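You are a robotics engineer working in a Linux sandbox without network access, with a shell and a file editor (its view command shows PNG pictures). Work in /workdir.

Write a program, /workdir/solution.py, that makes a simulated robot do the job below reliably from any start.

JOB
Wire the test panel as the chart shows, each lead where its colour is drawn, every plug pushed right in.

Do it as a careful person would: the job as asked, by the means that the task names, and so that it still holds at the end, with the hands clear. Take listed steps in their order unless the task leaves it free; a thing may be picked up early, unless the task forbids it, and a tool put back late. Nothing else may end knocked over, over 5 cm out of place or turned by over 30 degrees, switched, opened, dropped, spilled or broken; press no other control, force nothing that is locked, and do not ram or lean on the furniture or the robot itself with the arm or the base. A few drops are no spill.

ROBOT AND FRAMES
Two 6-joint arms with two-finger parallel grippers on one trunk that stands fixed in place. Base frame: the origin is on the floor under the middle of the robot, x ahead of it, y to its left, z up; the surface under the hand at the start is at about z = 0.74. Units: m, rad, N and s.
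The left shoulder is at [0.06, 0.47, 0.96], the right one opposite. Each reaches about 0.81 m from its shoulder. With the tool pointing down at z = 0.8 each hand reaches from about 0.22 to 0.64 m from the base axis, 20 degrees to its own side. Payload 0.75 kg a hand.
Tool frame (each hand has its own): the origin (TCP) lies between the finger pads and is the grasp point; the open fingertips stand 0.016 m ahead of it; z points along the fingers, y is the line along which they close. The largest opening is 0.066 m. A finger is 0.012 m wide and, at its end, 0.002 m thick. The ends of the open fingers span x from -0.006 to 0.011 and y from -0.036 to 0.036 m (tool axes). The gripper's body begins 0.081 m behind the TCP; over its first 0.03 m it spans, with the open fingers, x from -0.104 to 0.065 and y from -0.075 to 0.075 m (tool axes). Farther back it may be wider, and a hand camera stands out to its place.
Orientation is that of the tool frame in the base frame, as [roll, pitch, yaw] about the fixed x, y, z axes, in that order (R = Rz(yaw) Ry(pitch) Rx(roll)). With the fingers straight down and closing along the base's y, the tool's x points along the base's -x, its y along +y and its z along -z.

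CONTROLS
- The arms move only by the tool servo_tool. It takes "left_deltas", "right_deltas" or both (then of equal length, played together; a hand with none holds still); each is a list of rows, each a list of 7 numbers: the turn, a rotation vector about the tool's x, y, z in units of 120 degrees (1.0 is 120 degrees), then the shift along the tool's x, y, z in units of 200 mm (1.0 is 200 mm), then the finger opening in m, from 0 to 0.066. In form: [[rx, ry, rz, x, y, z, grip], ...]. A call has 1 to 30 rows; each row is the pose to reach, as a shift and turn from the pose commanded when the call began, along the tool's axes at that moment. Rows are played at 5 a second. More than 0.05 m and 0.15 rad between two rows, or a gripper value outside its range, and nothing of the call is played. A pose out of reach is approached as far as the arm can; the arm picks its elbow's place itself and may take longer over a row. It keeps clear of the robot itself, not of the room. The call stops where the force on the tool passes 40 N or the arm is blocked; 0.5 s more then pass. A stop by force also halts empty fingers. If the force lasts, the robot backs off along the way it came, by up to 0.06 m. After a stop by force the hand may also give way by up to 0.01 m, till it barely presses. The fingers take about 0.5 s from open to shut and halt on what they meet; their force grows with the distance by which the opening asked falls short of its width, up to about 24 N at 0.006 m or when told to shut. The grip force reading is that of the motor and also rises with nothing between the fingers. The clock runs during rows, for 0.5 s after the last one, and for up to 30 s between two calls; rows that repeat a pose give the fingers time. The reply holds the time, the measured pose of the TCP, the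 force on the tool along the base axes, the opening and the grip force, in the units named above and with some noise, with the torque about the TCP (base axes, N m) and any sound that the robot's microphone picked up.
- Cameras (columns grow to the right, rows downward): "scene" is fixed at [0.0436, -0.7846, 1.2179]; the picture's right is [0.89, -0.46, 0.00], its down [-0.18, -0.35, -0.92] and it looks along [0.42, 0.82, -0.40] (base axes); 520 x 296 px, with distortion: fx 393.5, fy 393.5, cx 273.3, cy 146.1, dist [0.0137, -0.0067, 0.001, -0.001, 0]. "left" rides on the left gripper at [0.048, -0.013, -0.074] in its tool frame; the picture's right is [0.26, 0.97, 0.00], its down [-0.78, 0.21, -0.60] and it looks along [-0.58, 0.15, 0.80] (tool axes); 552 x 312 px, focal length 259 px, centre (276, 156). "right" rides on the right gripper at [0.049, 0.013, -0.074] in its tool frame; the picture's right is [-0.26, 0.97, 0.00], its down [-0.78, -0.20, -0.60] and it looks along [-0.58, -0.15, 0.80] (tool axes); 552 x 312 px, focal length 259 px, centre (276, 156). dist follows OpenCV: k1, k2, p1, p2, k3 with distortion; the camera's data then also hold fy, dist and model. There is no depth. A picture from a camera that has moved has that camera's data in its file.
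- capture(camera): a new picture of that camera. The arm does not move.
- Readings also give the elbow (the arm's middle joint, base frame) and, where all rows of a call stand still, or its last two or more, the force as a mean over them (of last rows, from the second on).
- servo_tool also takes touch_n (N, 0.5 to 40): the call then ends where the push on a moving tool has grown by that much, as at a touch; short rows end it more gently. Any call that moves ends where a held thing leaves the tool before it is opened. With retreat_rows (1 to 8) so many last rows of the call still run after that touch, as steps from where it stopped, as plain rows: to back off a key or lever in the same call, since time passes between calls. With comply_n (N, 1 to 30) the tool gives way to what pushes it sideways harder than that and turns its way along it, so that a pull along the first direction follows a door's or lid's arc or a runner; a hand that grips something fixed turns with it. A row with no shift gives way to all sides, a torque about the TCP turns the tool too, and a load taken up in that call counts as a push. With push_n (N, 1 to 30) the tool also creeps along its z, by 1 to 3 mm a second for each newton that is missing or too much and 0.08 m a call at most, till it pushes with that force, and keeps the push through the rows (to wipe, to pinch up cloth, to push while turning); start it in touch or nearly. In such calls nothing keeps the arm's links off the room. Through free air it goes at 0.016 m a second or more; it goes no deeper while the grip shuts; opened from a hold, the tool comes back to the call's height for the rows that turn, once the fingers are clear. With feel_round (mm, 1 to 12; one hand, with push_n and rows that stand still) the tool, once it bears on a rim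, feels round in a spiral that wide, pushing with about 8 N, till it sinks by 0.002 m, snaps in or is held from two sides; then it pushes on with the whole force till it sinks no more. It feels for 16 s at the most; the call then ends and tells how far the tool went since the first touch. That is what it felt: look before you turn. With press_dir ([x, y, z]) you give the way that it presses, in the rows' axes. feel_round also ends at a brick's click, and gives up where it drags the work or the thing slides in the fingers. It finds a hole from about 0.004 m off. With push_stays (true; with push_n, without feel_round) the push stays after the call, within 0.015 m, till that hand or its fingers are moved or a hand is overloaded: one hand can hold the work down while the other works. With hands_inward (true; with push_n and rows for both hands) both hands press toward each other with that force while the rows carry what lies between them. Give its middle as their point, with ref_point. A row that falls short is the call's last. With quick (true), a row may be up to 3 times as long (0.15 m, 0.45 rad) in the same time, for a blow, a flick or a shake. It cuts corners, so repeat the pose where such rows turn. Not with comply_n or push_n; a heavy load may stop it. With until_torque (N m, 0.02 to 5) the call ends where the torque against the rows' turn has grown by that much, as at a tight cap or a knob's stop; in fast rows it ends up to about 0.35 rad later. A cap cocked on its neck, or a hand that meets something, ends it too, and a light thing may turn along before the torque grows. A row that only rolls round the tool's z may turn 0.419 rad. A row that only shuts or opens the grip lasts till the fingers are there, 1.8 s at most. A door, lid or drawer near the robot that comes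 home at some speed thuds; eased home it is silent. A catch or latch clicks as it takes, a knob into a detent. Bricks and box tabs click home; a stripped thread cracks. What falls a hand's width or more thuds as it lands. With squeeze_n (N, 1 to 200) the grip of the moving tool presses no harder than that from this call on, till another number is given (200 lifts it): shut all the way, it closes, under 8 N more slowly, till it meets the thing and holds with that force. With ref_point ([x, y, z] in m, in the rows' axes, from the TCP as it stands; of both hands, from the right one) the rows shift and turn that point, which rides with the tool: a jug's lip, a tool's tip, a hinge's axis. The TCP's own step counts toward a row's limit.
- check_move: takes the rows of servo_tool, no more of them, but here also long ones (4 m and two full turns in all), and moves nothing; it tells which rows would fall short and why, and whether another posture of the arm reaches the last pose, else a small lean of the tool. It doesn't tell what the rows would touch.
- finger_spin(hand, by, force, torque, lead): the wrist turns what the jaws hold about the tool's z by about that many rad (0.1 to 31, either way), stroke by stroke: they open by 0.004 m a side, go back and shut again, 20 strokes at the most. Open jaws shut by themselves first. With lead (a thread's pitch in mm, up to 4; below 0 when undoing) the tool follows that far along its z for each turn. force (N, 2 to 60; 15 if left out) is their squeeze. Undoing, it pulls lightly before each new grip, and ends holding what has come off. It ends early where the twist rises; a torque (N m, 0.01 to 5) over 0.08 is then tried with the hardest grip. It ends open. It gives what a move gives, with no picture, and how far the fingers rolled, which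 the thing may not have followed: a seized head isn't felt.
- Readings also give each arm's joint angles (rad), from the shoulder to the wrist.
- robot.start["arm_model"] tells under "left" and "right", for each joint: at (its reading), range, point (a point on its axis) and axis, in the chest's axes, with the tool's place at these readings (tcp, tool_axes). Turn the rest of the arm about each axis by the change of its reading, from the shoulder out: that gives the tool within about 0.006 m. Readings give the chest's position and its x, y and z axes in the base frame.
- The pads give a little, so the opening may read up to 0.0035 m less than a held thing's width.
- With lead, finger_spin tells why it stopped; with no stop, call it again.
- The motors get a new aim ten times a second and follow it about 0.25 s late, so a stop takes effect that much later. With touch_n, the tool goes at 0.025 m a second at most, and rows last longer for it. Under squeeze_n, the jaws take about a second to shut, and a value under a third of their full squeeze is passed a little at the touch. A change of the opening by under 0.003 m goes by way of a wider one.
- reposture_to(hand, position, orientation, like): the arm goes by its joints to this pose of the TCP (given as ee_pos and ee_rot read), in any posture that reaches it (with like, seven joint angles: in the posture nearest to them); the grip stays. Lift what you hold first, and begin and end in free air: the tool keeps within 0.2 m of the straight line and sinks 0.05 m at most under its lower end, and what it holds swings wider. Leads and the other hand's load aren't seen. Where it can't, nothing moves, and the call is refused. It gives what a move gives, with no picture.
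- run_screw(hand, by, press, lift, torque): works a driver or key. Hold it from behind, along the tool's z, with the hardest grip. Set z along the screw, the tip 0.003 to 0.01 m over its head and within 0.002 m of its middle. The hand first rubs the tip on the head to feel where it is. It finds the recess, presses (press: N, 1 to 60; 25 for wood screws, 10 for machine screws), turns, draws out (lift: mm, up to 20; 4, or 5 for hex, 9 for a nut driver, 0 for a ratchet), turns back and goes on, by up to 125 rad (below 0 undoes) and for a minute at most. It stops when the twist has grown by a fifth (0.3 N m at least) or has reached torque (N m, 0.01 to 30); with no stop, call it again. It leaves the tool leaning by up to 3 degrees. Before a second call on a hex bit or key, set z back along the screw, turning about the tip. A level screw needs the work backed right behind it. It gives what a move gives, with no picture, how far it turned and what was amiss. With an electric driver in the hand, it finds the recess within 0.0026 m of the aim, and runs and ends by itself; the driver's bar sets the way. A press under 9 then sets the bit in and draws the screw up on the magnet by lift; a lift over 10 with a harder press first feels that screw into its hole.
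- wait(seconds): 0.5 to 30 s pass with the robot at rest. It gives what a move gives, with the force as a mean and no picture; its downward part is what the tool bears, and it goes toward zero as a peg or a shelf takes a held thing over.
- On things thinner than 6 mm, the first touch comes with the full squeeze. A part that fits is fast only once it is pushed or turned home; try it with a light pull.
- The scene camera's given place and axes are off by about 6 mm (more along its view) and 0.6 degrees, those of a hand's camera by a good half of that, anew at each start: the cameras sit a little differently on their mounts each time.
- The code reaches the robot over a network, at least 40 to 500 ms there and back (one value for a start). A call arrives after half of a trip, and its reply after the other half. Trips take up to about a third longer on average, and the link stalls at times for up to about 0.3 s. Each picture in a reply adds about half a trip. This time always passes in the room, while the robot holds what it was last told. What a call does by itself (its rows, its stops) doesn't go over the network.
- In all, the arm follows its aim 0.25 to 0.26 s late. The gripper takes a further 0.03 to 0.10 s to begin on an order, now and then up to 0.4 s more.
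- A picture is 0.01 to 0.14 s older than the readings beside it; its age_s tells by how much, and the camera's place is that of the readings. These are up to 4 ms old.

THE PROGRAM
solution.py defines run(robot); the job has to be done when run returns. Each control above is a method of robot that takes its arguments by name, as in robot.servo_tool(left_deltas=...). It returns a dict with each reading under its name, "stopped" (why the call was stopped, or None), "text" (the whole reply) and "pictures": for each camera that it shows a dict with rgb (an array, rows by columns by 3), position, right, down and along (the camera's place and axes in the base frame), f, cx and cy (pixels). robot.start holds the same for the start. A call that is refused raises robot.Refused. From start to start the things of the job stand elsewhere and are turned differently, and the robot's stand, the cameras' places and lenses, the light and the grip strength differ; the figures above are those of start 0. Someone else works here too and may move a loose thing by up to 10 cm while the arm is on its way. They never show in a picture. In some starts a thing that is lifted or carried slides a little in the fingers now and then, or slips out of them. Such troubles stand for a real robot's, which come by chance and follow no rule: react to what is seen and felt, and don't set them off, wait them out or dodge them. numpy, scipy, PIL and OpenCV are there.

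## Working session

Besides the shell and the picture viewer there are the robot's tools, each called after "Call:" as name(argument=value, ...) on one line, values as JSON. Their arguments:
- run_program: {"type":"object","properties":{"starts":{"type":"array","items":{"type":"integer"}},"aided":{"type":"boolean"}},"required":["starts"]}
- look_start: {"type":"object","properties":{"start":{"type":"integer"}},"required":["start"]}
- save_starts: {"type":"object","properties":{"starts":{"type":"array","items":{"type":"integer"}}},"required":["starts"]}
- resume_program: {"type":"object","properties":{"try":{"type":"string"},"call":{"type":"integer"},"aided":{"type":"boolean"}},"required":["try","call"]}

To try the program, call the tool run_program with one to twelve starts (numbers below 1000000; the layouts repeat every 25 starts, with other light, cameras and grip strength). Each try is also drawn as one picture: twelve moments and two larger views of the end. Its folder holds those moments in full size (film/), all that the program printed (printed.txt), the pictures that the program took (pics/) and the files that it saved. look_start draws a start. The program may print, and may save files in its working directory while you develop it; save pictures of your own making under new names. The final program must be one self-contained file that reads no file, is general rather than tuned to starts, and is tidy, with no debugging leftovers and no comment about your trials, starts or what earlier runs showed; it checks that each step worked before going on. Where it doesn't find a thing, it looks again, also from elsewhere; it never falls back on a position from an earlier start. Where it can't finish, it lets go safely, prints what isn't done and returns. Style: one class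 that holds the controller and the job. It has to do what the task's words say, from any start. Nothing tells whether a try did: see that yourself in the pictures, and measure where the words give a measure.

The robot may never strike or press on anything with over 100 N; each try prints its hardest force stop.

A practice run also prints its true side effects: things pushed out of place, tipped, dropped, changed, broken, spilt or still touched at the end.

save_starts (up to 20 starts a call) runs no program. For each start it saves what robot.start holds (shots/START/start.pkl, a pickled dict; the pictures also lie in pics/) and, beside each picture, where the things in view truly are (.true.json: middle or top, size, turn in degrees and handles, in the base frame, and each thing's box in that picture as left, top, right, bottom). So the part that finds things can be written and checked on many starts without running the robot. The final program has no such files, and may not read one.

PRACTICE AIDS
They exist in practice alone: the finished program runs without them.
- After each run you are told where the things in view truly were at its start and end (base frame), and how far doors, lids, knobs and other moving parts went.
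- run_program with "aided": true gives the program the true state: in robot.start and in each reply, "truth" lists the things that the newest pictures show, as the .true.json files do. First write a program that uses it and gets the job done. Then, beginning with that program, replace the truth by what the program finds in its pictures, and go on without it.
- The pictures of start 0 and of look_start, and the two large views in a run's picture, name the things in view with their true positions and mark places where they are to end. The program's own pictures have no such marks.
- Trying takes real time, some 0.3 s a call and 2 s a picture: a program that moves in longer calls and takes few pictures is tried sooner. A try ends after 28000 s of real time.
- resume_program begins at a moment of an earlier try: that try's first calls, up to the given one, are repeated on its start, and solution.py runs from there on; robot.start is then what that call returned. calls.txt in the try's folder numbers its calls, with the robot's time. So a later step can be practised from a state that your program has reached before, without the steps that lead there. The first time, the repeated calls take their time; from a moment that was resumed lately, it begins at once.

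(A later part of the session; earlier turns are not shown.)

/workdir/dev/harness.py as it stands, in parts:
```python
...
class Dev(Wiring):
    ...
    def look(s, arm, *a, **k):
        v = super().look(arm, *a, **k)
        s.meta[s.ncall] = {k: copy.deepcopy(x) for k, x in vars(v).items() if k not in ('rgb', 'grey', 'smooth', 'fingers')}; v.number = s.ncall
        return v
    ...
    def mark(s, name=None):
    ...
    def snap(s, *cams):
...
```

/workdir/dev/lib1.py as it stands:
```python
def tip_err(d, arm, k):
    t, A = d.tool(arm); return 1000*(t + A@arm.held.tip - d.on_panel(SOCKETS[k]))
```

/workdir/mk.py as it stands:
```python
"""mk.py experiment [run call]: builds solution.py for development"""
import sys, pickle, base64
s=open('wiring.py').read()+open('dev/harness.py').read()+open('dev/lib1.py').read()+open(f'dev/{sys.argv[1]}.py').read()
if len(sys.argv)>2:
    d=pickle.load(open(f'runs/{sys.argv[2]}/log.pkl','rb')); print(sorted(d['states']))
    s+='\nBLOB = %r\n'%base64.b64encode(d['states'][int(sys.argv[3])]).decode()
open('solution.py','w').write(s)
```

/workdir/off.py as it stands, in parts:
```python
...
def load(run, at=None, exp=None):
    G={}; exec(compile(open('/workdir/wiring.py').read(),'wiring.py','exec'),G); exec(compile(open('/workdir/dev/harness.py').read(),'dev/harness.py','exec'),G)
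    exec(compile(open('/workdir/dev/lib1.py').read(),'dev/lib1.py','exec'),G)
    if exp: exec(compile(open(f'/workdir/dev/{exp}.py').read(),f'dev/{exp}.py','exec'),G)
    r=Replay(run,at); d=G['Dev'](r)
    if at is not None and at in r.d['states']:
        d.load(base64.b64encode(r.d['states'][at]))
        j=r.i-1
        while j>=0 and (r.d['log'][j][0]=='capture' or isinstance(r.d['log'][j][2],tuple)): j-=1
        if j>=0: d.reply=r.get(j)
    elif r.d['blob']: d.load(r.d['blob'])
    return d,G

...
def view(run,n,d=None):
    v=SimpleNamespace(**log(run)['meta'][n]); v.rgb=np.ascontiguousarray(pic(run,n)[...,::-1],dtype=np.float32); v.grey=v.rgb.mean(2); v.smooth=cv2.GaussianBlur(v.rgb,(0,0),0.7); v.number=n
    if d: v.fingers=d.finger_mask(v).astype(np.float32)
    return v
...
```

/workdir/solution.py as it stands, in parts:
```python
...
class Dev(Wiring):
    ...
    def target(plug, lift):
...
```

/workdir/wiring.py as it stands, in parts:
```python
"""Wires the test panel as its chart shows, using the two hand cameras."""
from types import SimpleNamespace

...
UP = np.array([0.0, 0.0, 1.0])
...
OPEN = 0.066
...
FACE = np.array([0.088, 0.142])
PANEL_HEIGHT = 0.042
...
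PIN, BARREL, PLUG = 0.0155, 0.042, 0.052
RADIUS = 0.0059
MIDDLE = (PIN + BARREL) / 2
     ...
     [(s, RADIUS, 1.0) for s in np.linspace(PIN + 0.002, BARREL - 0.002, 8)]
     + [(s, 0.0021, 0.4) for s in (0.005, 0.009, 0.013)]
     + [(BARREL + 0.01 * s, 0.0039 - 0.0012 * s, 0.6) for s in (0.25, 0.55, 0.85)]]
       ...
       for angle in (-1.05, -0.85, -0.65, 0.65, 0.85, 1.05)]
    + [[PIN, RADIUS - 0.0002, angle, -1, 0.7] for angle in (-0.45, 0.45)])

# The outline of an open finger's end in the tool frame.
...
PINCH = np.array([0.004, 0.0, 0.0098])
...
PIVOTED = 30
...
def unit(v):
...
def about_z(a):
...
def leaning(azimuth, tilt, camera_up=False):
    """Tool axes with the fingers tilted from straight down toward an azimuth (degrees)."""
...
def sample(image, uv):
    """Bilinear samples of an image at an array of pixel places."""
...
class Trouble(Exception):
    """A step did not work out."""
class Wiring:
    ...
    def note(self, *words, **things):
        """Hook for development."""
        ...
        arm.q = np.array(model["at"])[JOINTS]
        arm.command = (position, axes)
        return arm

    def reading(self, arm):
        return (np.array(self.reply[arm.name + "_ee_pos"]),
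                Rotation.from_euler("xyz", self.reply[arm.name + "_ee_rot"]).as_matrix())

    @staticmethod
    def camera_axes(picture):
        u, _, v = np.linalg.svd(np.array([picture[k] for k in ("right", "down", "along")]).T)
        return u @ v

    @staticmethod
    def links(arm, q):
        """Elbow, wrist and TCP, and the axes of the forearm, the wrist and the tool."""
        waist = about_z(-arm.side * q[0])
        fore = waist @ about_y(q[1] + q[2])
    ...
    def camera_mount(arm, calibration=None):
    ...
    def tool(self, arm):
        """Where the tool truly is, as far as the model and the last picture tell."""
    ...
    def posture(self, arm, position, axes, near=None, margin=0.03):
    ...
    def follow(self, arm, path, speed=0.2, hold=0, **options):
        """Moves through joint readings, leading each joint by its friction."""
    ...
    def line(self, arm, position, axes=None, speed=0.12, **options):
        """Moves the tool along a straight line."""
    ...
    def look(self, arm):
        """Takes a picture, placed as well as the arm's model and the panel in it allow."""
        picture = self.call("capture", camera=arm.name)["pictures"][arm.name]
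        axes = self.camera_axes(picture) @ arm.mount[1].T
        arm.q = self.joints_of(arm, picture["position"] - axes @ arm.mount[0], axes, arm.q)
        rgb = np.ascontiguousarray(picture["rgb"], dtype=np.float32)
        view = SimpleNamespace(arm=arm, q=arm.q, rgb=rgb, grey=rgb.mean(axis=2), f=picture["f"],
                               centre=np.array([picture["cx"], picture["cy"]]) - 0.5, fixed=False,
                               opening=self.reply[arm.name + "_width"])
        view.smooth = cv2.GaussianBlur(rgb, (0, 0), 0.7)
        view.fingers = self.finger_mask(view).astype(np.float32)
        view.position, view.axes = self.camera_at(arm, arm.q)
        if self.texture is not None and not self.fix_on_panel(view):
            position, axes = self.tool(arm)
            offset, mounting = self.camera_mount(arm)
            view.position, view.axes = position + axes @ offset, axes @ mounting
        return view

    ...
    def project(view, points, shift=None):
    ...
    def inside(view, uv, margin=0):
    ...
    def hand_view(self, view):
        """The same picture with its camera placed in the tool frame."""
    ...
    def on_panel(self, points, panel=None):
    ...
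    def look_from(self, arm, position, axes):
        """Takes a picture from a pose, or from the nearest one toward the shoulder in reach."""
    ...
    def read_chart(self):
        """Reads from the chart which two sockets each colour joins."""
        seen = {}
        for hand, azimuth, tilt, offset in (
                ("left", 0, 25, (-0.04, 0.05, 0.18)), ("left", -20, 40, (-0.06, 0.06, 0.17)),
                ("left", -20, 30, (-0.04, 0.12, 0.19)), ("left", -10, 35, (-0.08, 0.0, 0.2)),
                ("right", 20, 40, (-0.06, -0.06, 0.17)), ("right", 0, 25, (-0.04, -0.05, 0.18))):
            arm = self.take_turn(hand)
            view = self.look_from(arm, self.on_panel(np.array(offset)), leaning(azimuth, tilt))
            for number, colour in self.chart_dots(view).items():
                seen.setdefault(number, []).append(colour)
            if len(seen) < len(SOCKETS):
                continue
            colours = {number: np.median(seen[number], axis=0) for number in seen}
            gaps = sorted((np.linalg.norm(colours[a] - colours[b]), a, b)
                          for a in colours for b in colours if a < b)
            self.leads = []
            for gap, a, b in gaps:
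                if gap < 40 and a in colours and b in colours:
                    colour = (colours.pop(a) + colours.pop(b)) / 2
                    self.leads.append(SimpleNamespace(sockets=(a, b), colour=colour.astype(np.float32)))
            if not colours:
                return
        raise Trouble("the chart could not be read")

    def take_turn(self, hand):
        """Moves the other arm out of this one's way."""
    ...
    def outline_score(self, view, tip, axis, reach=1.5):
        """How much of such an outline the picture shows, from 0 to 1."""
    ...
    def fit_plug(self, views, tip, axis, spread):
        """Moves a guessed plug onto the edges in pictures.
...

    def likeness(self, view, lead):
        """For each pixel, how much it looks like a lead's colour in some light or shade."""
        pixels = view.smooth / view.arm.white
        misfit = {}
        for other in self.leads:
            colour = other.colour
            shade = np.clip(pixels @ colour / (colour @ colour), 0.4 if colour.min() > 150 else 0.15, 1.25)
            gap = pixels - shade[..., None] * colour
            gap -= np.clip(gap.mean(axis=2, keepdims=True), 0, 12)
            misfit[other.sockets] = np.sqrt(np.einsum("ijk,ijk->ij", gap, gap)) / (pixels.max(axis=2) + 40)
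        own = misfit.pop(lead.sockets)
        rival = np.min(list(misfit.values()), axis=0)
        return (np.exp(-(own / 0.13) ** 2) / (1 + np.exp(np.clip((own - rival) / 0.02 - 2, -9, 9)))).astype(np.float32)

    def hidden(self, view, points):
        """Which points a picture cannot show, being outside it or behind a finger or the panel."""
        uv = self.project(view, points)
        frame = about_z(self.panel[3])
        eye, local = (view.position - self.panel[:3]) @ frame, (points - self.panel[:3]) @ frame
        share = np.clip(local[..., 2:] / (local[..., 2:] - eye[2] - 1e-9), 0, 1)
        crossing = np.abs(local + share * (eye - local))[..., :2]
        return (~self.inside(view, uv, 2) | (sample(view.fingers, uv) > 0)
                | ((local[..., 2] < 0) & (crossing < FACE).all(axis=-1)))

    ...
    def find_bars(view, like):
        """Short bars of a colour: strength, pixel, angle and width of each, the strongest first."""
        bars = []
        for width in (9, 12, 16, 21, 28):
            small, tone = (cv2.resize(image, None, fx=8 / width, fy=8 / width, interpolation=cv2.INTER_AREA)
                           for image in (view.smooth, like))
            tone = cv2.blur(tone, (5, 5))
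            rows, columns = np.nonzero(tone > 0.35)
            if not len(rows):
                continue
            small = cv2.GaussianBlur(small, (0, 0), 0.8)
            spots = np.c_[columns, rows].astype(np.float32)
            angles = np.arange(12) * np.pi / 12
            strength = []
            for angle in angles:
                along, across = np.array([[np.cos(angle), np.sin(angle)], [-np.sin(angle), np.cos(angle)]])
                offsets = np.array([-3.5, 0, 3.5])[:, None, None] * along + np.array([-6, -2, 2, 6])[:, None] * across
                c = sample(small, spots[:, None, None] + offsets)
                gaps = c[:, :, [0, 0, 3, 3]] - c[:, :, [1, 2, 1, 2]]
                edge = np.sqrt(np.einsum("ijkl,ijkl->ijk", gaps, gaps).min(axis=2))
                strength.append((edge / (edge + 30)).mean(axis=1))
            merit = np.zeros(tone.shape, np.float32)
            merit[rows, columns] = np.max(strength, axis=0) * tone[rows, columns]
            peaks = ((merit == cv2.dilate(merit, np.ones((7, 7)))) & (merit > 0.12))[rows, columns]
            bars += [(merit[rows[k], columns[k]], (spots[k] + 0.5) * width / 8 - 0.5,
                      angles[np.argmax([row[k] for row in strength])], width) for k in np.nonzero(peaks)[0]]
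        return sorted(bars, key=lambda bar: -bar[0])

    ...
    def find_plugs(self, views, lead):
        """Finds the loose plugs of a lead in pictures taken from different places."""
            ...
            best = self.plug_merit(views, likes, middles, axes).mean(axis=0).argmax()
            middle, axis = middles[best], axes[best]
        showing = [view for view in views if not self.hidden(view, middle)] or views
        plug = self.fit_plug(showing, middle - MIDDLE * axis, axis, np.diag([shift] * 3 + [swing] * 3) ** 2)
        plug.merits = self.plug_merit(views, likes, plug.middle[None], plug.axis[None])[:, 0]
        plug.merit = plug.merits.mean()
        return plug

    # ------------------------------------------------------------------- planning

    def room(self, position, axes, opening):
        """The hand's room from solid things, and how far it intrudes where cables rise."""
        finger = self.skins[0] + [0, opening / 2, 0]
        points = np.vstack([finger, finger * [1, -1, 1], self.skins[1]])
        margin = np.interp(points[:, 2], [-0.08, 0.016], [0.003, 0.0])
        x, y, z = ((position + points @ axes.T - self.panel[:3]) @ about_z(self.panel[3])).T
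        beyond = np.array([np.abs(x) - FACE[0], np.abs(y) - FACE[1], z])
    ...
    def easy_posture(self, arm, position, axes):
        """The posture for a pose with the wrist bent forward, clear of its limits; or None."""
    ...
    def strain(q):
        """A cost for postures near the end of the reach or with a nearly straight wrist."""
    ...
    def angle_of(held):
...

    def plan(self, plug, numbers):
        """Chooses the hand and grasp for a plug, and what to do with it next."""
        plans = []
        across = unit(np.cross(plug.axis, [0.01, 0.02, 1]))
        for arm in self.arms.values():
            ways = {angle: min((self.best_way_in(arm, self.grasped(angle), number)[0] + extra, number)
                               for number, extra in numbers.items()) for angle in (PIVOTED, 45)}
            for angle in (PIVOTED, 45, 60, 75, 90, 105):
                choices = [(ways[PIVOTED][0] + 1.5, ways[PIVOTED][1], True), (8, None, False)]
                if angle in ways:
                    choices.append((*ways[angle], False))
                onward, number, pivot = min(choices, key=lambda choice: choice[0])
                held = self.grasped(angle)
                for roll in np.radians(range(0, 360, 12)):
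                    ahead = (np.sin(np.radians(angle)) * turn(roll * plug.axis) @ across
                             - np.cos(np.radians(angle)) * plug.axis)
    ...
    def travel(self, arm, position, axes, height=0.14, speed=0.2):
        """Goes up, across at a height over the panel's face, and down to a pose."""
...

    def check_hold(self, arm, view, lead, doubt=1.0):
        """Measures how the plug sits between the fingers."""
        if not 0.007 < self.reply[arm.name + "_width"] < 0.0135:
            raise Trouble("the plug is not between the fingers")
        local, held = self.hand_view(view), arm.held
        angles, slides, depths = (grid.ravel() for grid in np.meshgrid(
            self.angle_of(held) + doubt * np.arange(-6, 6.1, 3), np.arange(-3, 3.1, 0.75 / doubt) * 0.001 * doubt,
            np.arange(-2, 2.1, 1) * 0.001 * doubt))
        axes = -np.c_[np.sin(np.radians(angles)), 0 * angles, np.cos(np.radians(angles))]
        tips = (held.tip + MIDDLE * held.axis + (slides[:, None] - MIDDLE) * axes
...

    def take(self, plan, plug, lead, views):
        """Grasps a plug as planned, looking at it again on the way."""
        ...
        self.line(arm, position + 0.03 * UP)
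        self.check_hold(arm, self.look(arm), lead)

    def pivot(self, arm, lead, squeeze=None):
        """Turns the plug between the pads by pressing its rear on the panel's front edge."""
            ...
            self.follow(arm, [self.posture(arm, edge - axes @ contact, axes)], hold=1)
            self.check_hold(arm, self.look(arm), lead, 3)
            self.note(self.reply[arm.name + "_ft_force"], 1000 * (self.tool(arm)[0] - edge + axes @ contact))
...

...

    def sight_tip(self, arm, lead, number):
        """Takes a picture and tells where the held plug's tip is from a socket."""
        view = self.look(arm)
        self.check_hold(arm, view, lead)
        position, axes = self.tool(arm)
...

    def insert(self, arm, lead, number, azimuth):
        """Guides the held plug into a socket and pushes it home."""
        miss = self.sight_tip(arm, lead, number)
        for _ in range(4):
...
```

View /workdir/v/a.png

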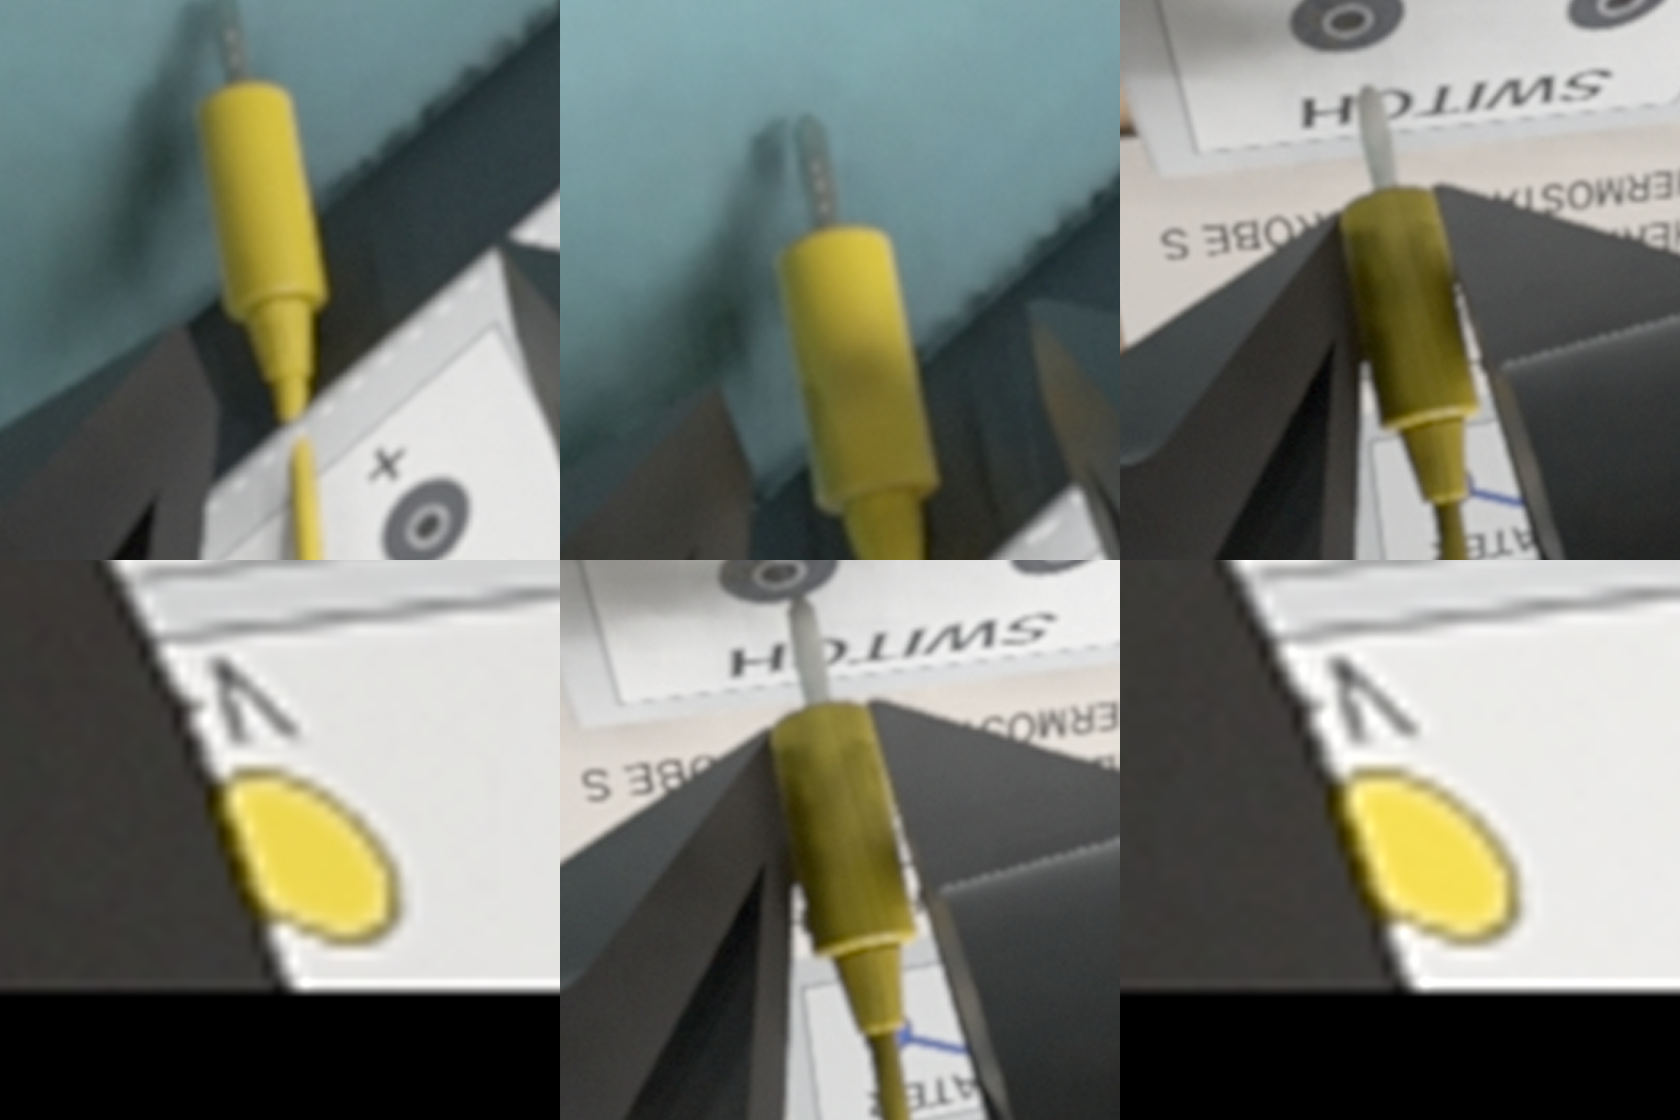

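```bash
cd /workdir && python - <<'E'
s=open('wiring.py').read()
s=s.replace('''     + [(s, 0.0021, 0.4) for s in (0.005, 0.009, 0.013)]''','''     + [(s, 0.0018, 0.4) for s in (0.005, 0.009, 0.013)]''')
s=s.replace('''    + [[PIN, RADIUS - 0.0002, angle, -1, 0.7] for angle in (-0.45, 0.45)])''','''    + [[PIN, RADIUS - 0.0002, angle, -1, 0.7] for angle in (-0.45, 0.45)]
    + [[0.0, 0.0004, angle, -1, 1.0] for angle in (-0.3, 0.3)])''')
a=s.index('    def likeness(self, view, lead):'); b=s.index('    def hidden(self, view, points):')
s=s[:a]+'''    def likeness(self, view, lead):
        """For each pixel, how much it looks like a lead's colour in some light or shade."""
        if view.misfit is None:
            pixels = view.smooth / view.arm.white
            brightness = pixels.max(axis=2) + 40
            view.misfit = {}
            for other in self.leads:
                colour = other.colour
                shade = np.clip(pixels @ colour / (colour @ colour), 0.4 if colour.min() > 150 else 0.15, 1.25)
                gap = pixels - shade[..., None] * colour
                gap -= np.clip(gap.mean(axis=2, keepdims=True), 0, 12)
                view.misfit[other.sockets] = np.sqrt(np.einsum("ijk,ijk->ij", gap, gap)) / brightness
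        own = view.misfit[lead.sockets]
        rival = np.min([misfit for key, misfit in view.misfit.items() if key != lead.sockets], axis=0)
        like = np.exp(-(own / 0.13) ** 2) / (1 + np.exp(np.clip((own - rival) / 0.02 - 2, -9, 9)))
        return like.astype(np.float32)

'''+s[b:]
s=s.replace('''                               opening=self.reply[arm.name + "_width"])
        view.smooth''','''                               opening=self.reply[arm.name + "_width"], misfit=None)
        view.smooth''')
s=s.replace("self.leads.append(SimpleNamespace(sockets=(a, b), colour=colour.astype(np.float32)))","self.leads.append(SimpleNamespace(sockets=(a, b), colour=colour.astype(np.float32),\n                                                      place=None))")
a=s.index('    def check_hold(self'); b=s.index('    def take(self')
s=s[:a]+'''    def check_hold(self, arm, view, doubt=0.0):
        """Measures how the plug sits between the fingers, if it is in doubt or has shifted."""
        if not 0.007 < self.reply[arm.name + "_width"] < 0.0135:
            raise Trouble("the plug is not between the fingers")
        local, held = self.hand_view(view), arm.held
        swing = 6 + doubt
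        turns, slides, depths = (grid.ravel() for grid in np.meshgrid(
            np.arange(-swing, swing + 0.1, 3), np.arange(-0.006, 0.0061, 0.0005), np.arange(-0.002, 0.0021, 0.001)))
        angles = np.radians(self.angle_of(held) + turns)
        axes = -np.c_[np.sin(angles), 0 * angles, np.cos(angles)]
        tips = (held.tip + MIDDLE * held.axis + (slides[:, None] - MIDDLE) * axes
                + depths[:, None] * np.cross(axes, [0, 1, 0]))
        best = (self.outline_score(local, tips, axes, 1.0) - 0.03 * (turns / swing) ** 2
                - 3 * np.abs(slides) - 10 * np.abs(depths)).argmax()
        fit = self.fit_plug([local], tips[best], axes[best],
                            np.diag([0.001, 0.0004, 0.001, 0.035, 0.015, 0.035]) ** 2)
        marks = np.array([[0], [PIN], [BARREL]])
        shift = np.abs(self.project(local, fit.tip + marks * fit.axis)
                       - self.project(local, held.tip + marks * held.axis))[:, 1].max()
        self.note("hold", 1000 * fit.tip, self.angle_of(fit), fit.support, "was", 1000 * held.tip, self.angle_of(held), shift)
        if fit.support[0] > 0.2 and (doubt or shift > 2):
            arm.held = fit

'''+s[b:]
s=s.replace("self.check_hold(arm, self.look(arm), lead)\n\n    def pivot","self.check_hold(arm, self.look(arm), 3)\n\n    def pivot")
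s=s.replace("self.check_hold(arm, self.look(arm), lead, 3)","self.check_hold(arm, self.look(arm), 15)")
s=s.replace("self.check_hold(arm, view, lead)","self.check_hold(arm, view)")
s=s.replace("def sight_tip(self, arm, lead, number)","def sight_tip(self, arm, number)").replace("self.sight_tip(arm, lead, number)","self.sight_tip(arm, number)")
s=s.replace("def pivot(self, arm, lead, squeeze=None)","def pivot(self, arm, squeeze=None)")
s=s.replace("def plan(self, plug, numbers):","def plan(self, plug, numbers, angles=(PIVOTED, 45, 60, 75, 90, 105)):").replace("for angle in (PIVOTED, 45, 60, 75, 90, 105):","for angle in angles:")
a=s.index('    # ------------------------------------------------------------------- planning')
s=s[:a]+'''    def views_of(self, target, hand=None):
        """Yields pictures of a place, each from a direction unlike those before."""
        arm = self.take_turn(hand or ("left" if target[1] > 0 else "right"))
        arm.grip = OPEN
        offset, mounting = self.camera_mount(arm)
        options, sights = [], []
        for azimuth in range(-120, 121, 20):
            for tilt in (-30, -15, 0, 15):
                axes = leaning(azimuth, tilt)
                sight = axes @ mounting @ unit(np.array([0, -0.12, 1]))
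                distance = max(0.23, (self.panel[2] + 0.165 - target[2]) / -sight[2])
                position = target - distance * sight - axes @ offset
                q = self.easy_posture(arm, position, axes)
                if q is not None and self.room(position, axes, OPEN)[0] > 0.02:
                    behind = self.behind_panel(target - distance * sight, target - 0.01 * UP)
                    cost = 4 * distance + 2 * behind + 0.3 * self.strain(q)
                    options.append(SimpleNamespace(q=q, sight=sight, pose=(position, axes), cost=cost))
        while options:
            best = min(options, key=lambda option: option.cost + 0.25 * np.abs(option.q - arm.q).max() + sum(
                4 * max(0.5 - np.linalg.norm(option.sight - sight), 0) for sight in sights))
            options = [option for option in options if option is not best]
            sights.append(best.sight)
            self.travel(arm, *best.pose, 0.1)
            yield self.look(arm)

    def stations(self):
        """Places on the mat round the panel, the likeliest for a plug first."""
        spots = [(-0.15, 0), (-0.12, 0.22), (0.06, 0.22), (0.06, -0.22), (-0.12, -0.22),
                 (0, 0.07), (0, -0.07), (-0.15, 0.11), (-0.15, -0.11), (-0.03, 0.33), (-0.03, -0.33)]
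        heights = [0 if (np.abs(spot) < FACE).all() else -PANEL_HEIGHT for spot in spots]
        return list(self.on_panel(np.c_[spots, heights] + RADIUS * UP))

    def take_stock(self):
        """Notes roughly where each lead lies."""
        merits = {lead.sockets: 0.3 for lead in self.leads}
        for station in self.stations()[:5]:
            views = list(islice(self.views_of(station), 2))
            for lead in self.leads:
                plugs = self.find_plugs(views, lead) if views else []
                self.note("stock", lead.sockets, [(p.middle.round(3).tolist(), round(p.merit, 2)) for p in plugs[:3] if p.merit > 0.2])
                if plugs and plugs[0].merit > merits[lead.sockets]:
                    merits[lead.sockets], lead.place = plugs[0].merit, plugs[0].middle

    def locate(self, lead):
        """Finds a lead's loose plugs where they should be, or else anywhere round the panel."""
        places = self.stations()
        if lead.place is not None:
            places = [lead.place] + sorted(places, key=lambda place: np.linalg.norm(place - lead.place))
        for place in places:
            views = []
            for view in islice(self.views_of(place), 3 if place is lead.place else 2):
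                views.append(view)
                if len(views) < 2:
                    continue
                plugs = self.find_plugs(views, lead)
                self.note("found", [(p.middle.round(3).tolist(), p.axis.round(2).tolist(), p.merits.round(2).tolist()) for p in plugs[:3]])
                plugs = [plug for plug in plugs if plug.merit > max(0.4, 0.6 * plugs[0].merit)]
                if plugs:
                    lead.place = plugs[0].middle
                    return plugs[:2], views
        raise Trouble("a plug was not found")

'''+s[a:]
a=s.index('    def hidden(self, view, points):'); b=s.index('    @staticmethod\n    def find_bars')
s=s[:a]+'''    def behind_panel(self, eye, points):
        eye, points = ((p - self.panel[:3]) @ about_z(self.panel[3]) for p in (eye, points))
        share = np.clip(points[..., 2:] / (points[..., 2:] - eye[2] - 1e-9), 0, 1)
        crossing = np.abs(points + share * (eye - points))[..., :2]
        return (points[..., 2] < 0) & (crossing < FACE).all(axis=-1)

    def hidden(self, view, points):
        """Which points a picture cannot show, being outside it or behind a finger or the panel."""
        uv = self.project(view, points)
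        return (~self.inside(view, uv, 2) | (sample(view.fingers, uv) > 0)
                | self.behind_panel(view.position, points))

'''+s[b:]
s=s.replace("from types import SimpleNamespace","from itertools import islice\nfrom types import SimpleNamespace")
open('wiring.py','w').write(s)
h=open('dev/harness.py').read()
h=h.replace("('rgb', 'grey', 'smooth', 'fingers')","('rgb', 'grey', 'smooth', 'fingers', 'misfit')")
open('dev/harness.py','w').write(h)
h=open('off.py').read()
h=h.replace("v.number=n","v.number=n; v.misfit=None")
open('off.py','w').write(h)
E
cat > dev/e12.py <<'E'
def experiment(d):
    L, Rt = d.arms['left'], d.arms['right']
    for l in d.leads: l.place = None
    d.take_stock(); d.mark('stock')
    lead = [l for l in d.leads if 11 in l.sockets][0]
    plugs, views = d.locate(lead); plug = plugs[0]
    plan = d.plan(plug, {11: 0}, (90,)); d.note(plan.cost, plan.arm.name, d.angle_of(plan.held), plan.pivot, plan.axes[:, 2])
    d.take(plan, plug, lead, views); d.lead = lead; d.mark('taken')
    d.pivot(plan.arm); d.snap('scene')
E
python mk.py e12 019_start0 120
```

```text
[102, 112, 120]
```

Call:
resume_program(try="runs/019_start0", call=120)

```text
start 0: the program ran to its end; ended at 281 s after 55 calls; force stops 0; side effects: white lead a is still touched; picture: runs/020_start0/film.png
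truly, at the start (base frame, m): red test lead middle [0.37, -0.336, 0.754]; red test plug middle [0.35, -0.24, 0.757], turned -97.0 degrees; red test plug middle [0.39, -0.24, 0.757], turned -86.0 degrees; orange test lead middle [0.45, 0.276, 0.754]; orange test plug middle [0.43, 0.18, 0.757], turned -96.0 degrees; orange test plug middle [0.47, 0.18, 0.757], turned -84.0 degrees; yellow test lead middle [0.292, -0.066, 0.754]; yellow test plug middle [0.272, 0.03, 0.757], turned -72.0 degrees; yellow test plug middle [0.312, 0.03, 0.757], turned -106.0 degrees; black test lead middle [0.53, -0.336, 0.754]; black test plug middle [0.51, -0.24, 0.757], turned -106.0 degrees; black test plug middle [0.55, -0.24, 0.757], turned -57.0 degrees; pink test lead middle [0.29, 0.276, 0.754]; pink test plug middle [0.27, 0.18, 0.757], turned -116.0 degrees; pink test plug middle [0.31, 0.18, 0.757], turned -57.0 degrees; blue test lead middle [0.53, 0.276, 0.754]
truly, at the end (base frame, m): red test lead middle [0.37, -0.336, 0.754]; red test plug middle [0.35, -0.24, 0.757], turned -130.0 degrees; red test plug middle [0.39, -0.24, 0.757], turned -168.0 degrees; orange test lead middle [0.45, 0.276, 0.754]; orange test plug middle [0.43, 0.18, 0.757], turned -90.0 degrees; orange test plug middle [0.47, 0.18, 0.757], turned -78.0 degrees; yellow test lead middle [0.491, -0.187, 0.829]; yellow test plug middle [0.439, -0.144, 0.803], turned -152.0 degrees; yellow test plug middle [0.495, -0.144, 0.805], turned -157.0 degrees; black test lead middle [0.53, -0.336, 0.754]; black test plug middle [0.51, -0.24, 0.757], turned -114.0 degrees; black test plug middle [0.55, -0.24, 0.757], turned -63.0 degrees; pink test lead middle [0.29, 0.276, 0.754]; pink test plug middle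 [0.27, 0.18, 0.757], turned -111.0 degrees; pink test plug middle [0.31, 0.18, 0.757], turned -54.0 degrees; blue test lead middle [0.53, 0.276, 0.754]
t64(0.35)), ([0.47, -0.192, 0.81], np.float64(0.35))]
 142   232    68 stock (3, 4) []
 142   232    69 stock (1, 2) [([0.356, -0.242, 0.757], np.float64(0.76)), ([0.396, -0.241, 0.757], np.float64(0.72)), ([0.399, -0.252, 0.752], np.float64(0.55))]
 142   232    70 stock (10, 13) [([0.276, -0.243, 0.758], np.float64(0.78)), ([0.316, -0.242, 0.758], np.float64(0.72)), ([0.318, -0.253, 0.753], np.float64(0.54))]
 142   232    70 stock (9, 15) []
 142   232    71 stock (5, 12) [([0.433, -0.148, 0.81], np.float64(0.51)), ([0.426, -0.152, 0.822], np.float64(0.48)), ([0.445, -0.14, 0.797], np.float64(0.47))]
 142   232    72 stock (11, 14) [([0.434, -0.24, 0.761], np.float64(0.85)), ([0.477, -0.24, 0.758], np.float64(0.82))]
 142   232    72 stock (8, 17) []
 142   232    72 stock (7, 16) []
 142   232    72 MARK stock
 144   240    76 fix right 5 5 [-0.054 0.1313 -0.117] [-0.0741 0.0165 -0.0316] 0.1217
 146   244    80 found [([0.436, -0.24, 0.758], [0.02, -1.0, -0.02], [0.85, 0.83]), ([0.476, -0.24, 0.758], [0.02, -1.0, -0.04], [0.84, 0.83])]
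 146   244    80 2.688 right 90 True [0.0938 0.0231 -0.9953]
 149   254    86 plug [0.4358 -0.2402 0.7572] [0.0194 -0.999 -0.0409] [0.5042] 0.7699 [-0.2532 0.1355 -0.9491]
 151   256    87 plug [0.4357 -0.2386 0.7597] [0.0174 -0.9995 -0.0253] [0.6737] 0.7682 [-0.1 1.5 2.5]
 153   259    89 width 0.0112
 155   260    92 hold [33.9 0.2 9.1] 89.81 [0.53] was [35 0 9.3] 90.05 3.693
 155   260    92 MARK taken
 159   266   102 hold [34.3 0.2 8.4] 89.74 [0.3703] was [33.9 0.2 9.1] 89.81 0.8216
 159   266   102 [0.0, 1.6, 5.5] [1.183 -0.1574 0.7645]
 161   268   105 hold [34.3 0.3 9.5] 86.37 [0.4607] was [34.3 0.2 8.4] 89.74 1.858
 161   268   105 [-5.1, -6.3, 7.7] [1 0.5 2.3]
 163   270   108 hold [33.4 0.1 15.1] 74.59 [0.4356] was [34.3 0.3 9.5] 86.37 3.447
 163   270   108 [-1.5, 0.7, 9.9] [0.8 0.9 1.8]
 165   272   111 hold [32.3 0.2 17.6] 69.06 [0.4269] was [33.4 0.1 15.1] 74.59 1.748
 165   272   111 [-5.1, -5.6, 9.3] [0.2208 0.8298 0.3696]
 167   273   115 hold [31.1 0.2 20.2] 62.62 [0.3589] was [32.3 0.2 17.6] 69.06 1.868
 167   273   115 [-5.9, -3.0, 4.1] [-1.2 -0.2 -2.9]
 169   275   119 hold [31.1 0.3 20.2] 62.31 [0.3627] was [31.1 0.2 20.2] 62.62 0.09276
 169   275   119 [-5.2, -4.0, 2.1] [-3.3 -1 -3.6]
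 171   277   123 hold [30.3 0.2 21.5] 59.33 [0.3514] was [31.1 0.3 20.2] 62.31 1.428
 171   277   123 [-11.4, -9.0, 3.7] [-6 1.1 -4]
 174   280   128 hold [30.9 -0.1 21] 61.9 [0.4402] was [30.3 0.2 21.5] 59.33 1.047
```

```bash
cd /workdir && python off.py 020_start0 4 0.8 121-175; sed 's/np.float64//g' runs/020_start0/printed.txt | head -64 | cut -c1-200
```

```text
 122   165     2 fix right 20 20 [-0.3559 0.1509 0.2251] [-0.1305 0.0654 -0.0004] 0.1022
 124   169     5 fix right 26 26 [0.194 -0.3643 -0.6202] [-0.0625 0.0816 -0.0002] 0.1299
 124   169     7 stock (0, 6) [([0.208, -0.054, 0.741], (0.34)), ([0.21, -0.029, 0.74], (0.31)), ([0.212, 0.003, 0.767], (0.3))]
 124   169     7 stock (3, 4) [([0.43, 0.188, 0.758], (0.39)), ([0.447, 0.216, 0.74], (0.38)), ([0.463, 0.181, 0.763], (0.38))]
 124   169     8 stock (1, 2) [([0.366, -0.259, 0.74], (0.52)), ([0.362, -0.248, 0.747], (0.51)), ([0.351, -0.232, 0.764], (0.49))]
 124   169     9 stock (10, 13) [([0.31, -0.226, 0.772], (0.47)), ([0.323, -0.259, 0.741], (0.46)), ([0.272, -0.225, 0.773], (0.45))]
 124   169     9 stock (9, 15) [([0.356, 0.203, 0.746], (0.42)), ([0.399, 0.21, 0.745], (0.39)), ([0.395, 0.2, 0.75], (0.39))]
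 124   169    10 stock (5, 12) [([0.442, -0.141, 0.796], (0.4)), ([0.431, -0.14, 0.807], (0.36))]
 124   169    11 stock (11, 14) [([0.339, 0.044, 0.828], (0.64)), ([0.372, 0.067, 0.817], (0.6)), ([0.406, 0.039, 0.816], (0.56))]
 124   169    12 stock (8, 17) [([0.495, 0.17, 0.768], (0.44)), ([0.528, 0.216, 0.743], (0.43)), ([0.567, 0.214, 0.744], (0.42))]
 124   169    13 stock (7, 16) [([0.266, 0.135, 0.787], (0.46)), ([0.297, 0.127, 0.793], (0.44)), ([0.316, 0.218, 0.742], (0.4))]
 127   183    20 fix left 48 48 [-0.0074 0.786 -0.2978] [-0.0981 0.0691 -0.1097] 0.1182
 129   188    24 stock (0, 6) [([0.208, 0.16, 0.737], (0.38)), ([0.538, 0.112, 0.772], (0.36)), ([0.559, 0.101, 0.757], (0.35))]
 129   188    25 stock (3, 4) [([0.434, 0.188, 0.749], (0.61)), ([0.47, 0.187, 0.758], (0.59)), ([0.474, 0.197, 0.752], (0.45))]
 129   188    25 stock (1, 2) []
 129   188    25 stock (10, 13) []
 129   188    26 stock (9, 15) [([0.349, 0.185, 0.758], (0.81)), ([0.389, 0.186, 0.758], (0.76))]
 129   188    27 stock (5, 12) []
 129   188    28 stock (11, 14) [([0.353, 0.077, 0.862], (0.53)), ([0.363, 0.026, 0.798], (0.47)), ([0.346, 0.115, 0.812], (0.43))]
 129   188    29 stock (8, 17) [([0.514, 0.184, 0.753], (0.58)), ([0.506, 0.188, 0.76], (0.51)), ([0.515, 0.198, 0.754], (0.45))]
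 129   188    30 stock (7, 16) [([0.31, 0.185, 0.758], (0.85)), ([0.27, 0.184, 0.758], (0.78)), ([0.269, 0.195, 0.754], (0.5))]
 133   202    39 stock (0, 6) [([0.634, 0.208, 0.76], (0.49)), ([0.522, 0.115, 0.761], (0.41)), ([0.617, 0.207, 0.773], (0.4))]
 133   202    40 stock (3, 4) [([0.43, 0.187, 0.759], (0.79)), ([0.47, 0.187, 0.759], (0.79))]
 133   202    41 stock (1, 2) [([0.641, 0.206, 0.813], (0.44)), ([0.589, 0.198, 0.842], (0.42))]
 133   202    41 stock (10, 13) []
 133   202    42 stock (9, 15) [([0.379, 0.186, 0.742], (0.51)), ([0.341, 0.186, 0.748], (0.49)), ([0.378, 0.197, 0.739], (0.42))]
 133   202    42 stock (5, 12) [([0.633, 0.207, 0.78], (0.43)), ([0.573, 0.197, 0.825], (0.34))]
 133   202    44 stock (11, 14) [([0.634, 0.089, 0.761], (0.7)), ([0.631, 0.08, 0.768], (0.69)), ([0.626, 0.092, 0.779], (0.68))]
 133   202    45 stock (8, 17) [([0.549, 0.188, 0.761], (0.82)), ([0.509, 0.188, 0.754], (0.72)), ([0.551, 0.203, 0.756], (0.57))]
 133   202    45 stock (7, 16) [([0.254, 0.184, 0.745], (0.45)), ([0.633, 0.21, 0.739], (0.41)), ([0.293, 0.199, 0.74], (0.31))]
 138   220    54 fix right 4 4 [0.5314 0.0406 -0.6616] [-0.102 -0.0496 -0.0541] 0.1568
 138   220    55 stock (0, 6) [([0.518, -0.251, 0.753], (0.59)), ([0.554, -0.247, 0.761], (0.56)), ([0.56, -0.245, 0.748], (0.49))]
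 138   220    56 stock (3, 4) []
 138   220    56 stock (1, 2) [([0.396, -0.241, 0.757], (0.54)), ([0.395, -0.237, 0.745], (0.42)), ([0.391, -0.259, 0.739], (0.41))]
 138   220    57 stock (10, 13) [([0.64, 0.005, 0.797], (0.36)), ([0.309, -0.385, 0.74], (0.2))]
 138   220    57 stock (9, 15) [([0.637, 0.021, 0.76], (0.42))]
 138   220    58 stock (5, 12) [([0.506, -0.128, 0.797], (0.4)), ([0.517, -0.161, 0.765], (0.27)), ([0.612, -0.179, 0.738], (0.27))]
 138   220    60 stock (11, 14) [([0.476, -0.24, 0.758], (0.83)), ([0.436, -0.24, 0.758], (0.83))]
 138   220    60 stock (8, 17) []
 138   220    60 stock (7, 16) []
 142   232    67 fix right 30 30 [0.864 0.1922 0.2376] [-0.0375 0.1246 0.0018] 0.1154
 142   232    68 stock (0, 6) [([0.537, -0.234, 0.743], (0.37)), ([0.59, -0.14, 0.741], (0.35)), ([0.47, -0.192, 0.81], (0.35))]
 142   232    68 stock (3, 4) []
 142   232    69 stock (1, 2) [([0.356, -0.242, 0.757], (0.76)), ([0.396, -0.241, 0.757], (0.72)), ([0.399, -0.252, 0.752], (0.55))]
 142   232    70 stock (10, 13) [([0.276, -0.243, 0.758], (0.78)), ([0.316, -0.242, 0.758], (0.72)), ([0.318, -0.253, 0.753], (0.54))]
 142   232    70 stock (9, 15) []
 142   232    71 stock (5, 12) [([0.433, -0.148, 0.81], (0.51)), ([0.426, -0.152, 0.822], (0.48)), ([0.445, -0.14, 0.797], (0.47))]
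 142   232    72 stock (11, 14) [([0.434, -0.24, 0.761], (0.85)), ([0.477, -0.24, 0.758], (0.82))]
 142   232    72 stock (8, 17) []
 142   232    72 stock (7, 16) []
 142   232    72 MARK stock
 144   240    76 fix right 5 5 [-0.054 0.1313 -0.117] [-0.0741 0.0165 -0.0316] 0.1217
 146   244    80 found [([0.436, -0.24, 0.758], [0.02, -1.0, -0.02], [0.85, 0.83]), ([0.476, -0.24, 0.758], [0.02, -1.0, -0.04], [0.84, 0.83])]
 146   244    80 2.688 right 90 True [0.0938 0.0231 -0.9953]
 149   254    86 plug [0.4358 -0.2402 0.7572] [0.0194 -0.999 -0.0409] [0.5042] 0.7699 [-0.2532 0.1355 -0.9491]
 151   256    87 plug [0.4357 -0.2386 0.7597] [0.0174 -0.9995 -0.0253] [0.6737] 0.7682 [-0.1 1.5 2.5]
 153   259    89 width 0.0112
 155   260    92 hold [33.9 0.2 9.1] 89.81 [0.53] was [35 0 9.3] 90.05 3.693
 155   260    92 MARK taken
 159   266   102 hold [34.3 0.2 8.4] 89.74 [0.3703] was [33.9 0.2 9.1] 89.81 0.8216
 159   266   102 [0.0, 1.6, 5.5] [1.183 -0.1574 0.7645]
 161   268   105 hold [34.3 0.3 9.5] 86.37 [0.4607] was [34.3 0.2 8.4] 89.74 1.858
 161   268   105 [-5.1, -6.3, 7.7] [1 0.5 2.3]
 163   270   108 hold [33.4 0.1 15.1] 74.59 [0.4356] was [34.3 0.3 9.5] 86.37 3.447
```

View /workdir/v/a.png

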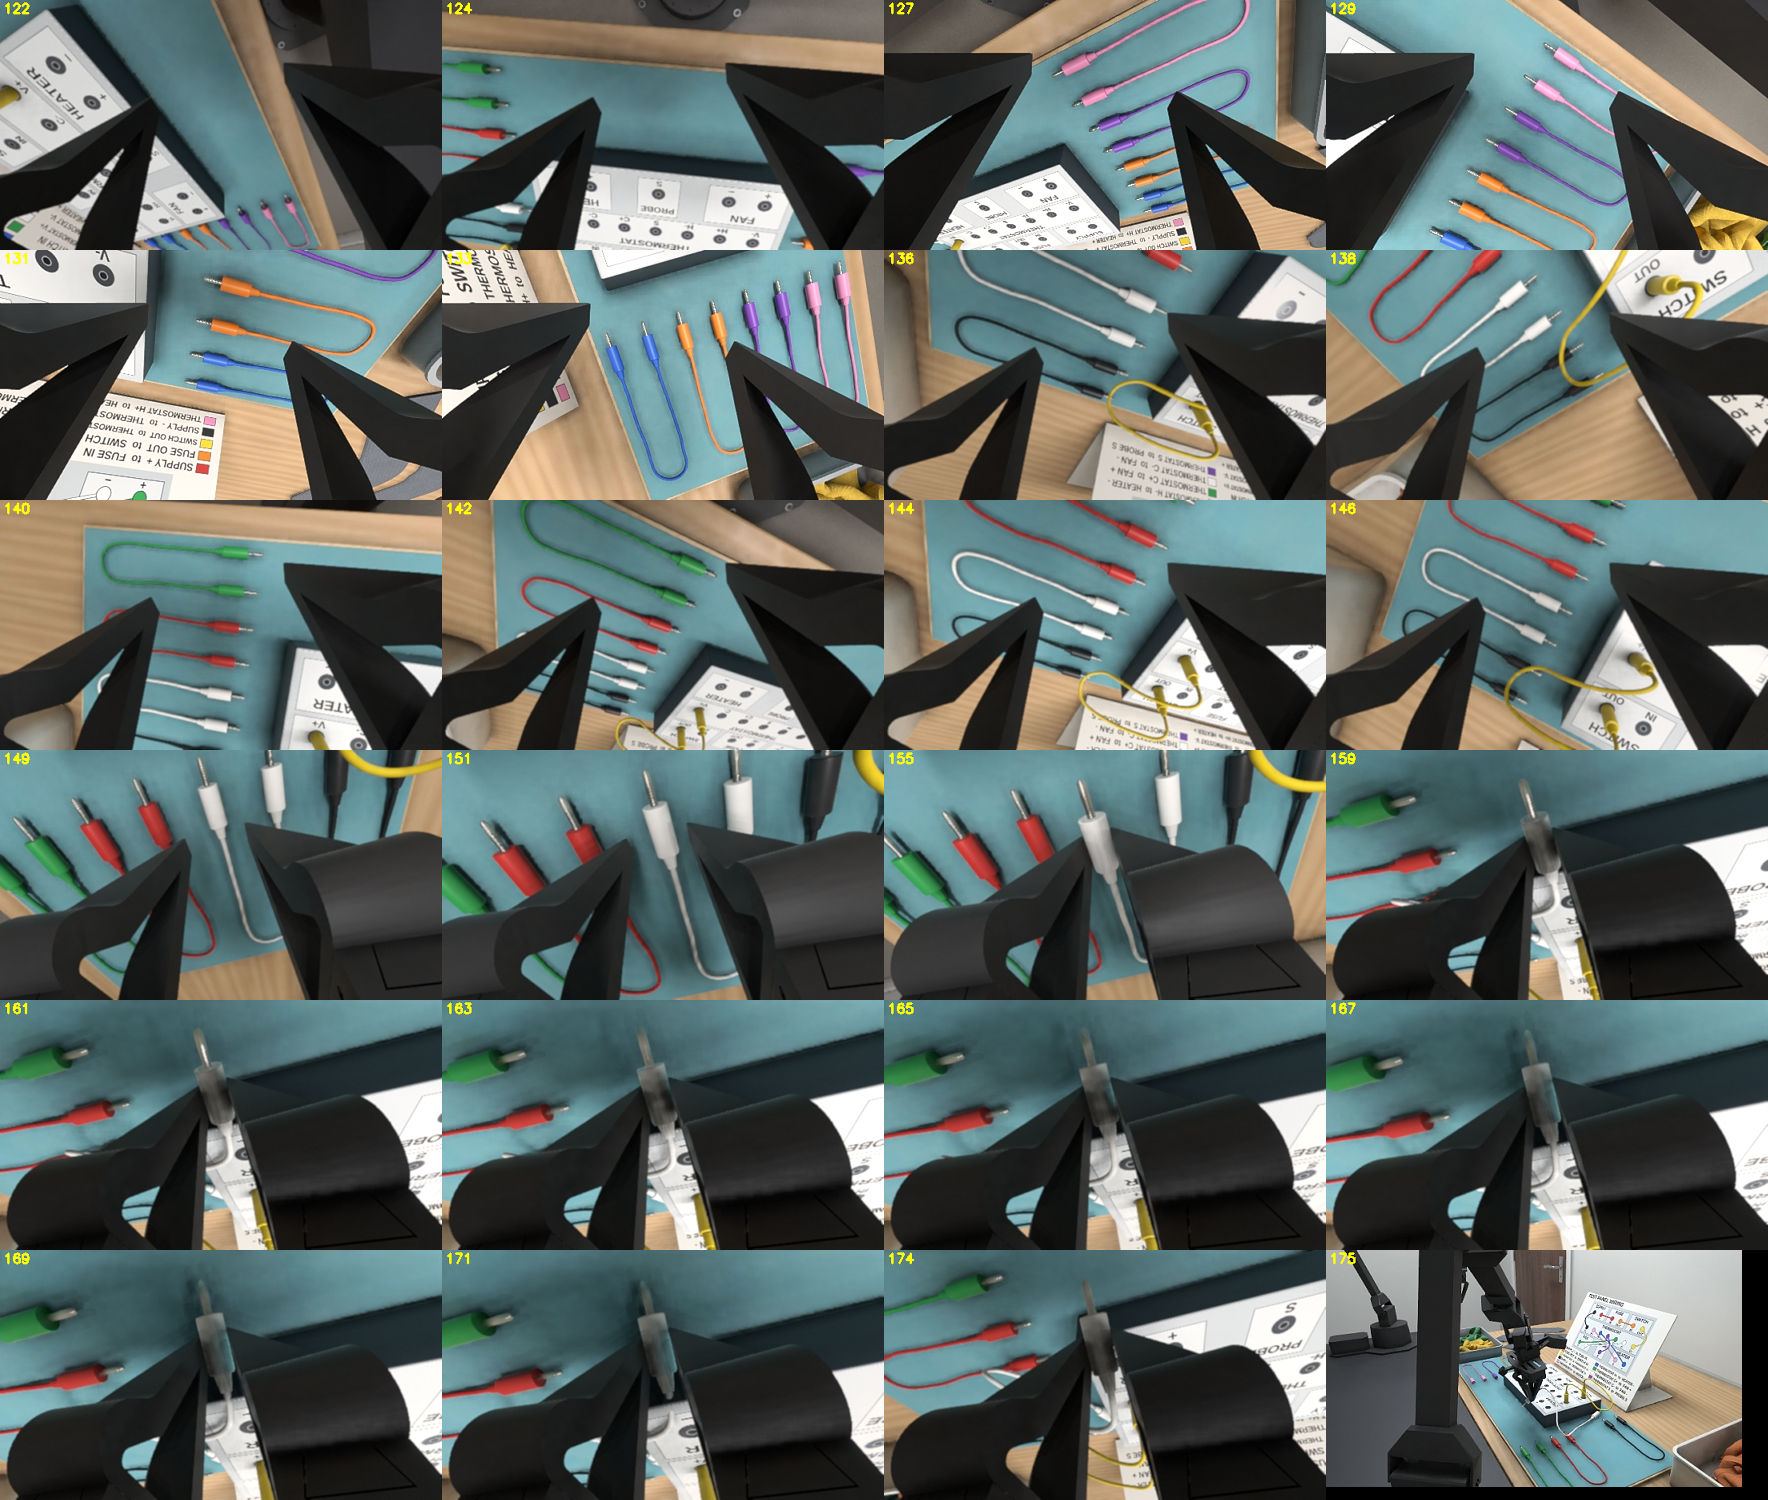

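```bash
cd /workdir && cat > dev/e13.py <<'E'
def experiment(d):
    L, arm = d.arms['left'], d.arms['right']
    axes = about_z(d.panel[3]) @ leaning(0, 10)
    edge = d.on_panel(np.array([-FACE[0], -0.10, 0]))
    def contact(held, s, ahead):
        centre = held.tip + (PINCH - held.tip) @ held.axis * held.axis
        lever = s - (centre - held.tip) @ held.axis
        a = np.radians(d.angle_of(held) - ahead)
        return centre - lever*np.array([np.sin(a), 0, np.cos(a)]) + 0.0035*np.array([-np.cos(a), 0, np.sin(a)])
    d.travel(arm, edge - axes @ contact(arm.held, 0.046, -10) + 0.02*UP, axes, 0.05)
    d.look_from(L, edge + np.array([-0.025, 0.125, 0.04]), leaning(-90, 50))
    d.look(arm)
    d.line(arm, edge - axes @ contact(arm.held, 0.046, -10), axes); d.mark('ready')
    for i in range(8):
        v = d.look(arm); d.check_hold(arm, v, 15); w = d.look(L)
        p, R = d.tool(arm)
        fit = d.fit_plug([v, w], p + R@arm.held.tip, R@arm.held.axis, np.diag([0.002]*3+[0.1]*3)**2)
        h = SimpleNamespace(tip=R.T@(fit.tip-p), axis=R.T@fit.axis)
        e = edge - fit.tip
        d.note('stereo', 1000*h.tip, d.angle_of(h), fit.support, w.fixed, 'edge s', 1000*e@fit.axis, 'r', 1000*np.linalg.norm(np.cross(e, fit.axis)), d.reply['right_ft_force'], 'tool', 1000*(p-edge))
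        d.follow(arm, [d.posture(arm, edge - axes @ contact(arm.held, 0.046, 18), axes)], hold=1)
E
python mk.py e13 020_start0 155
```

```text
[142, 155]
```

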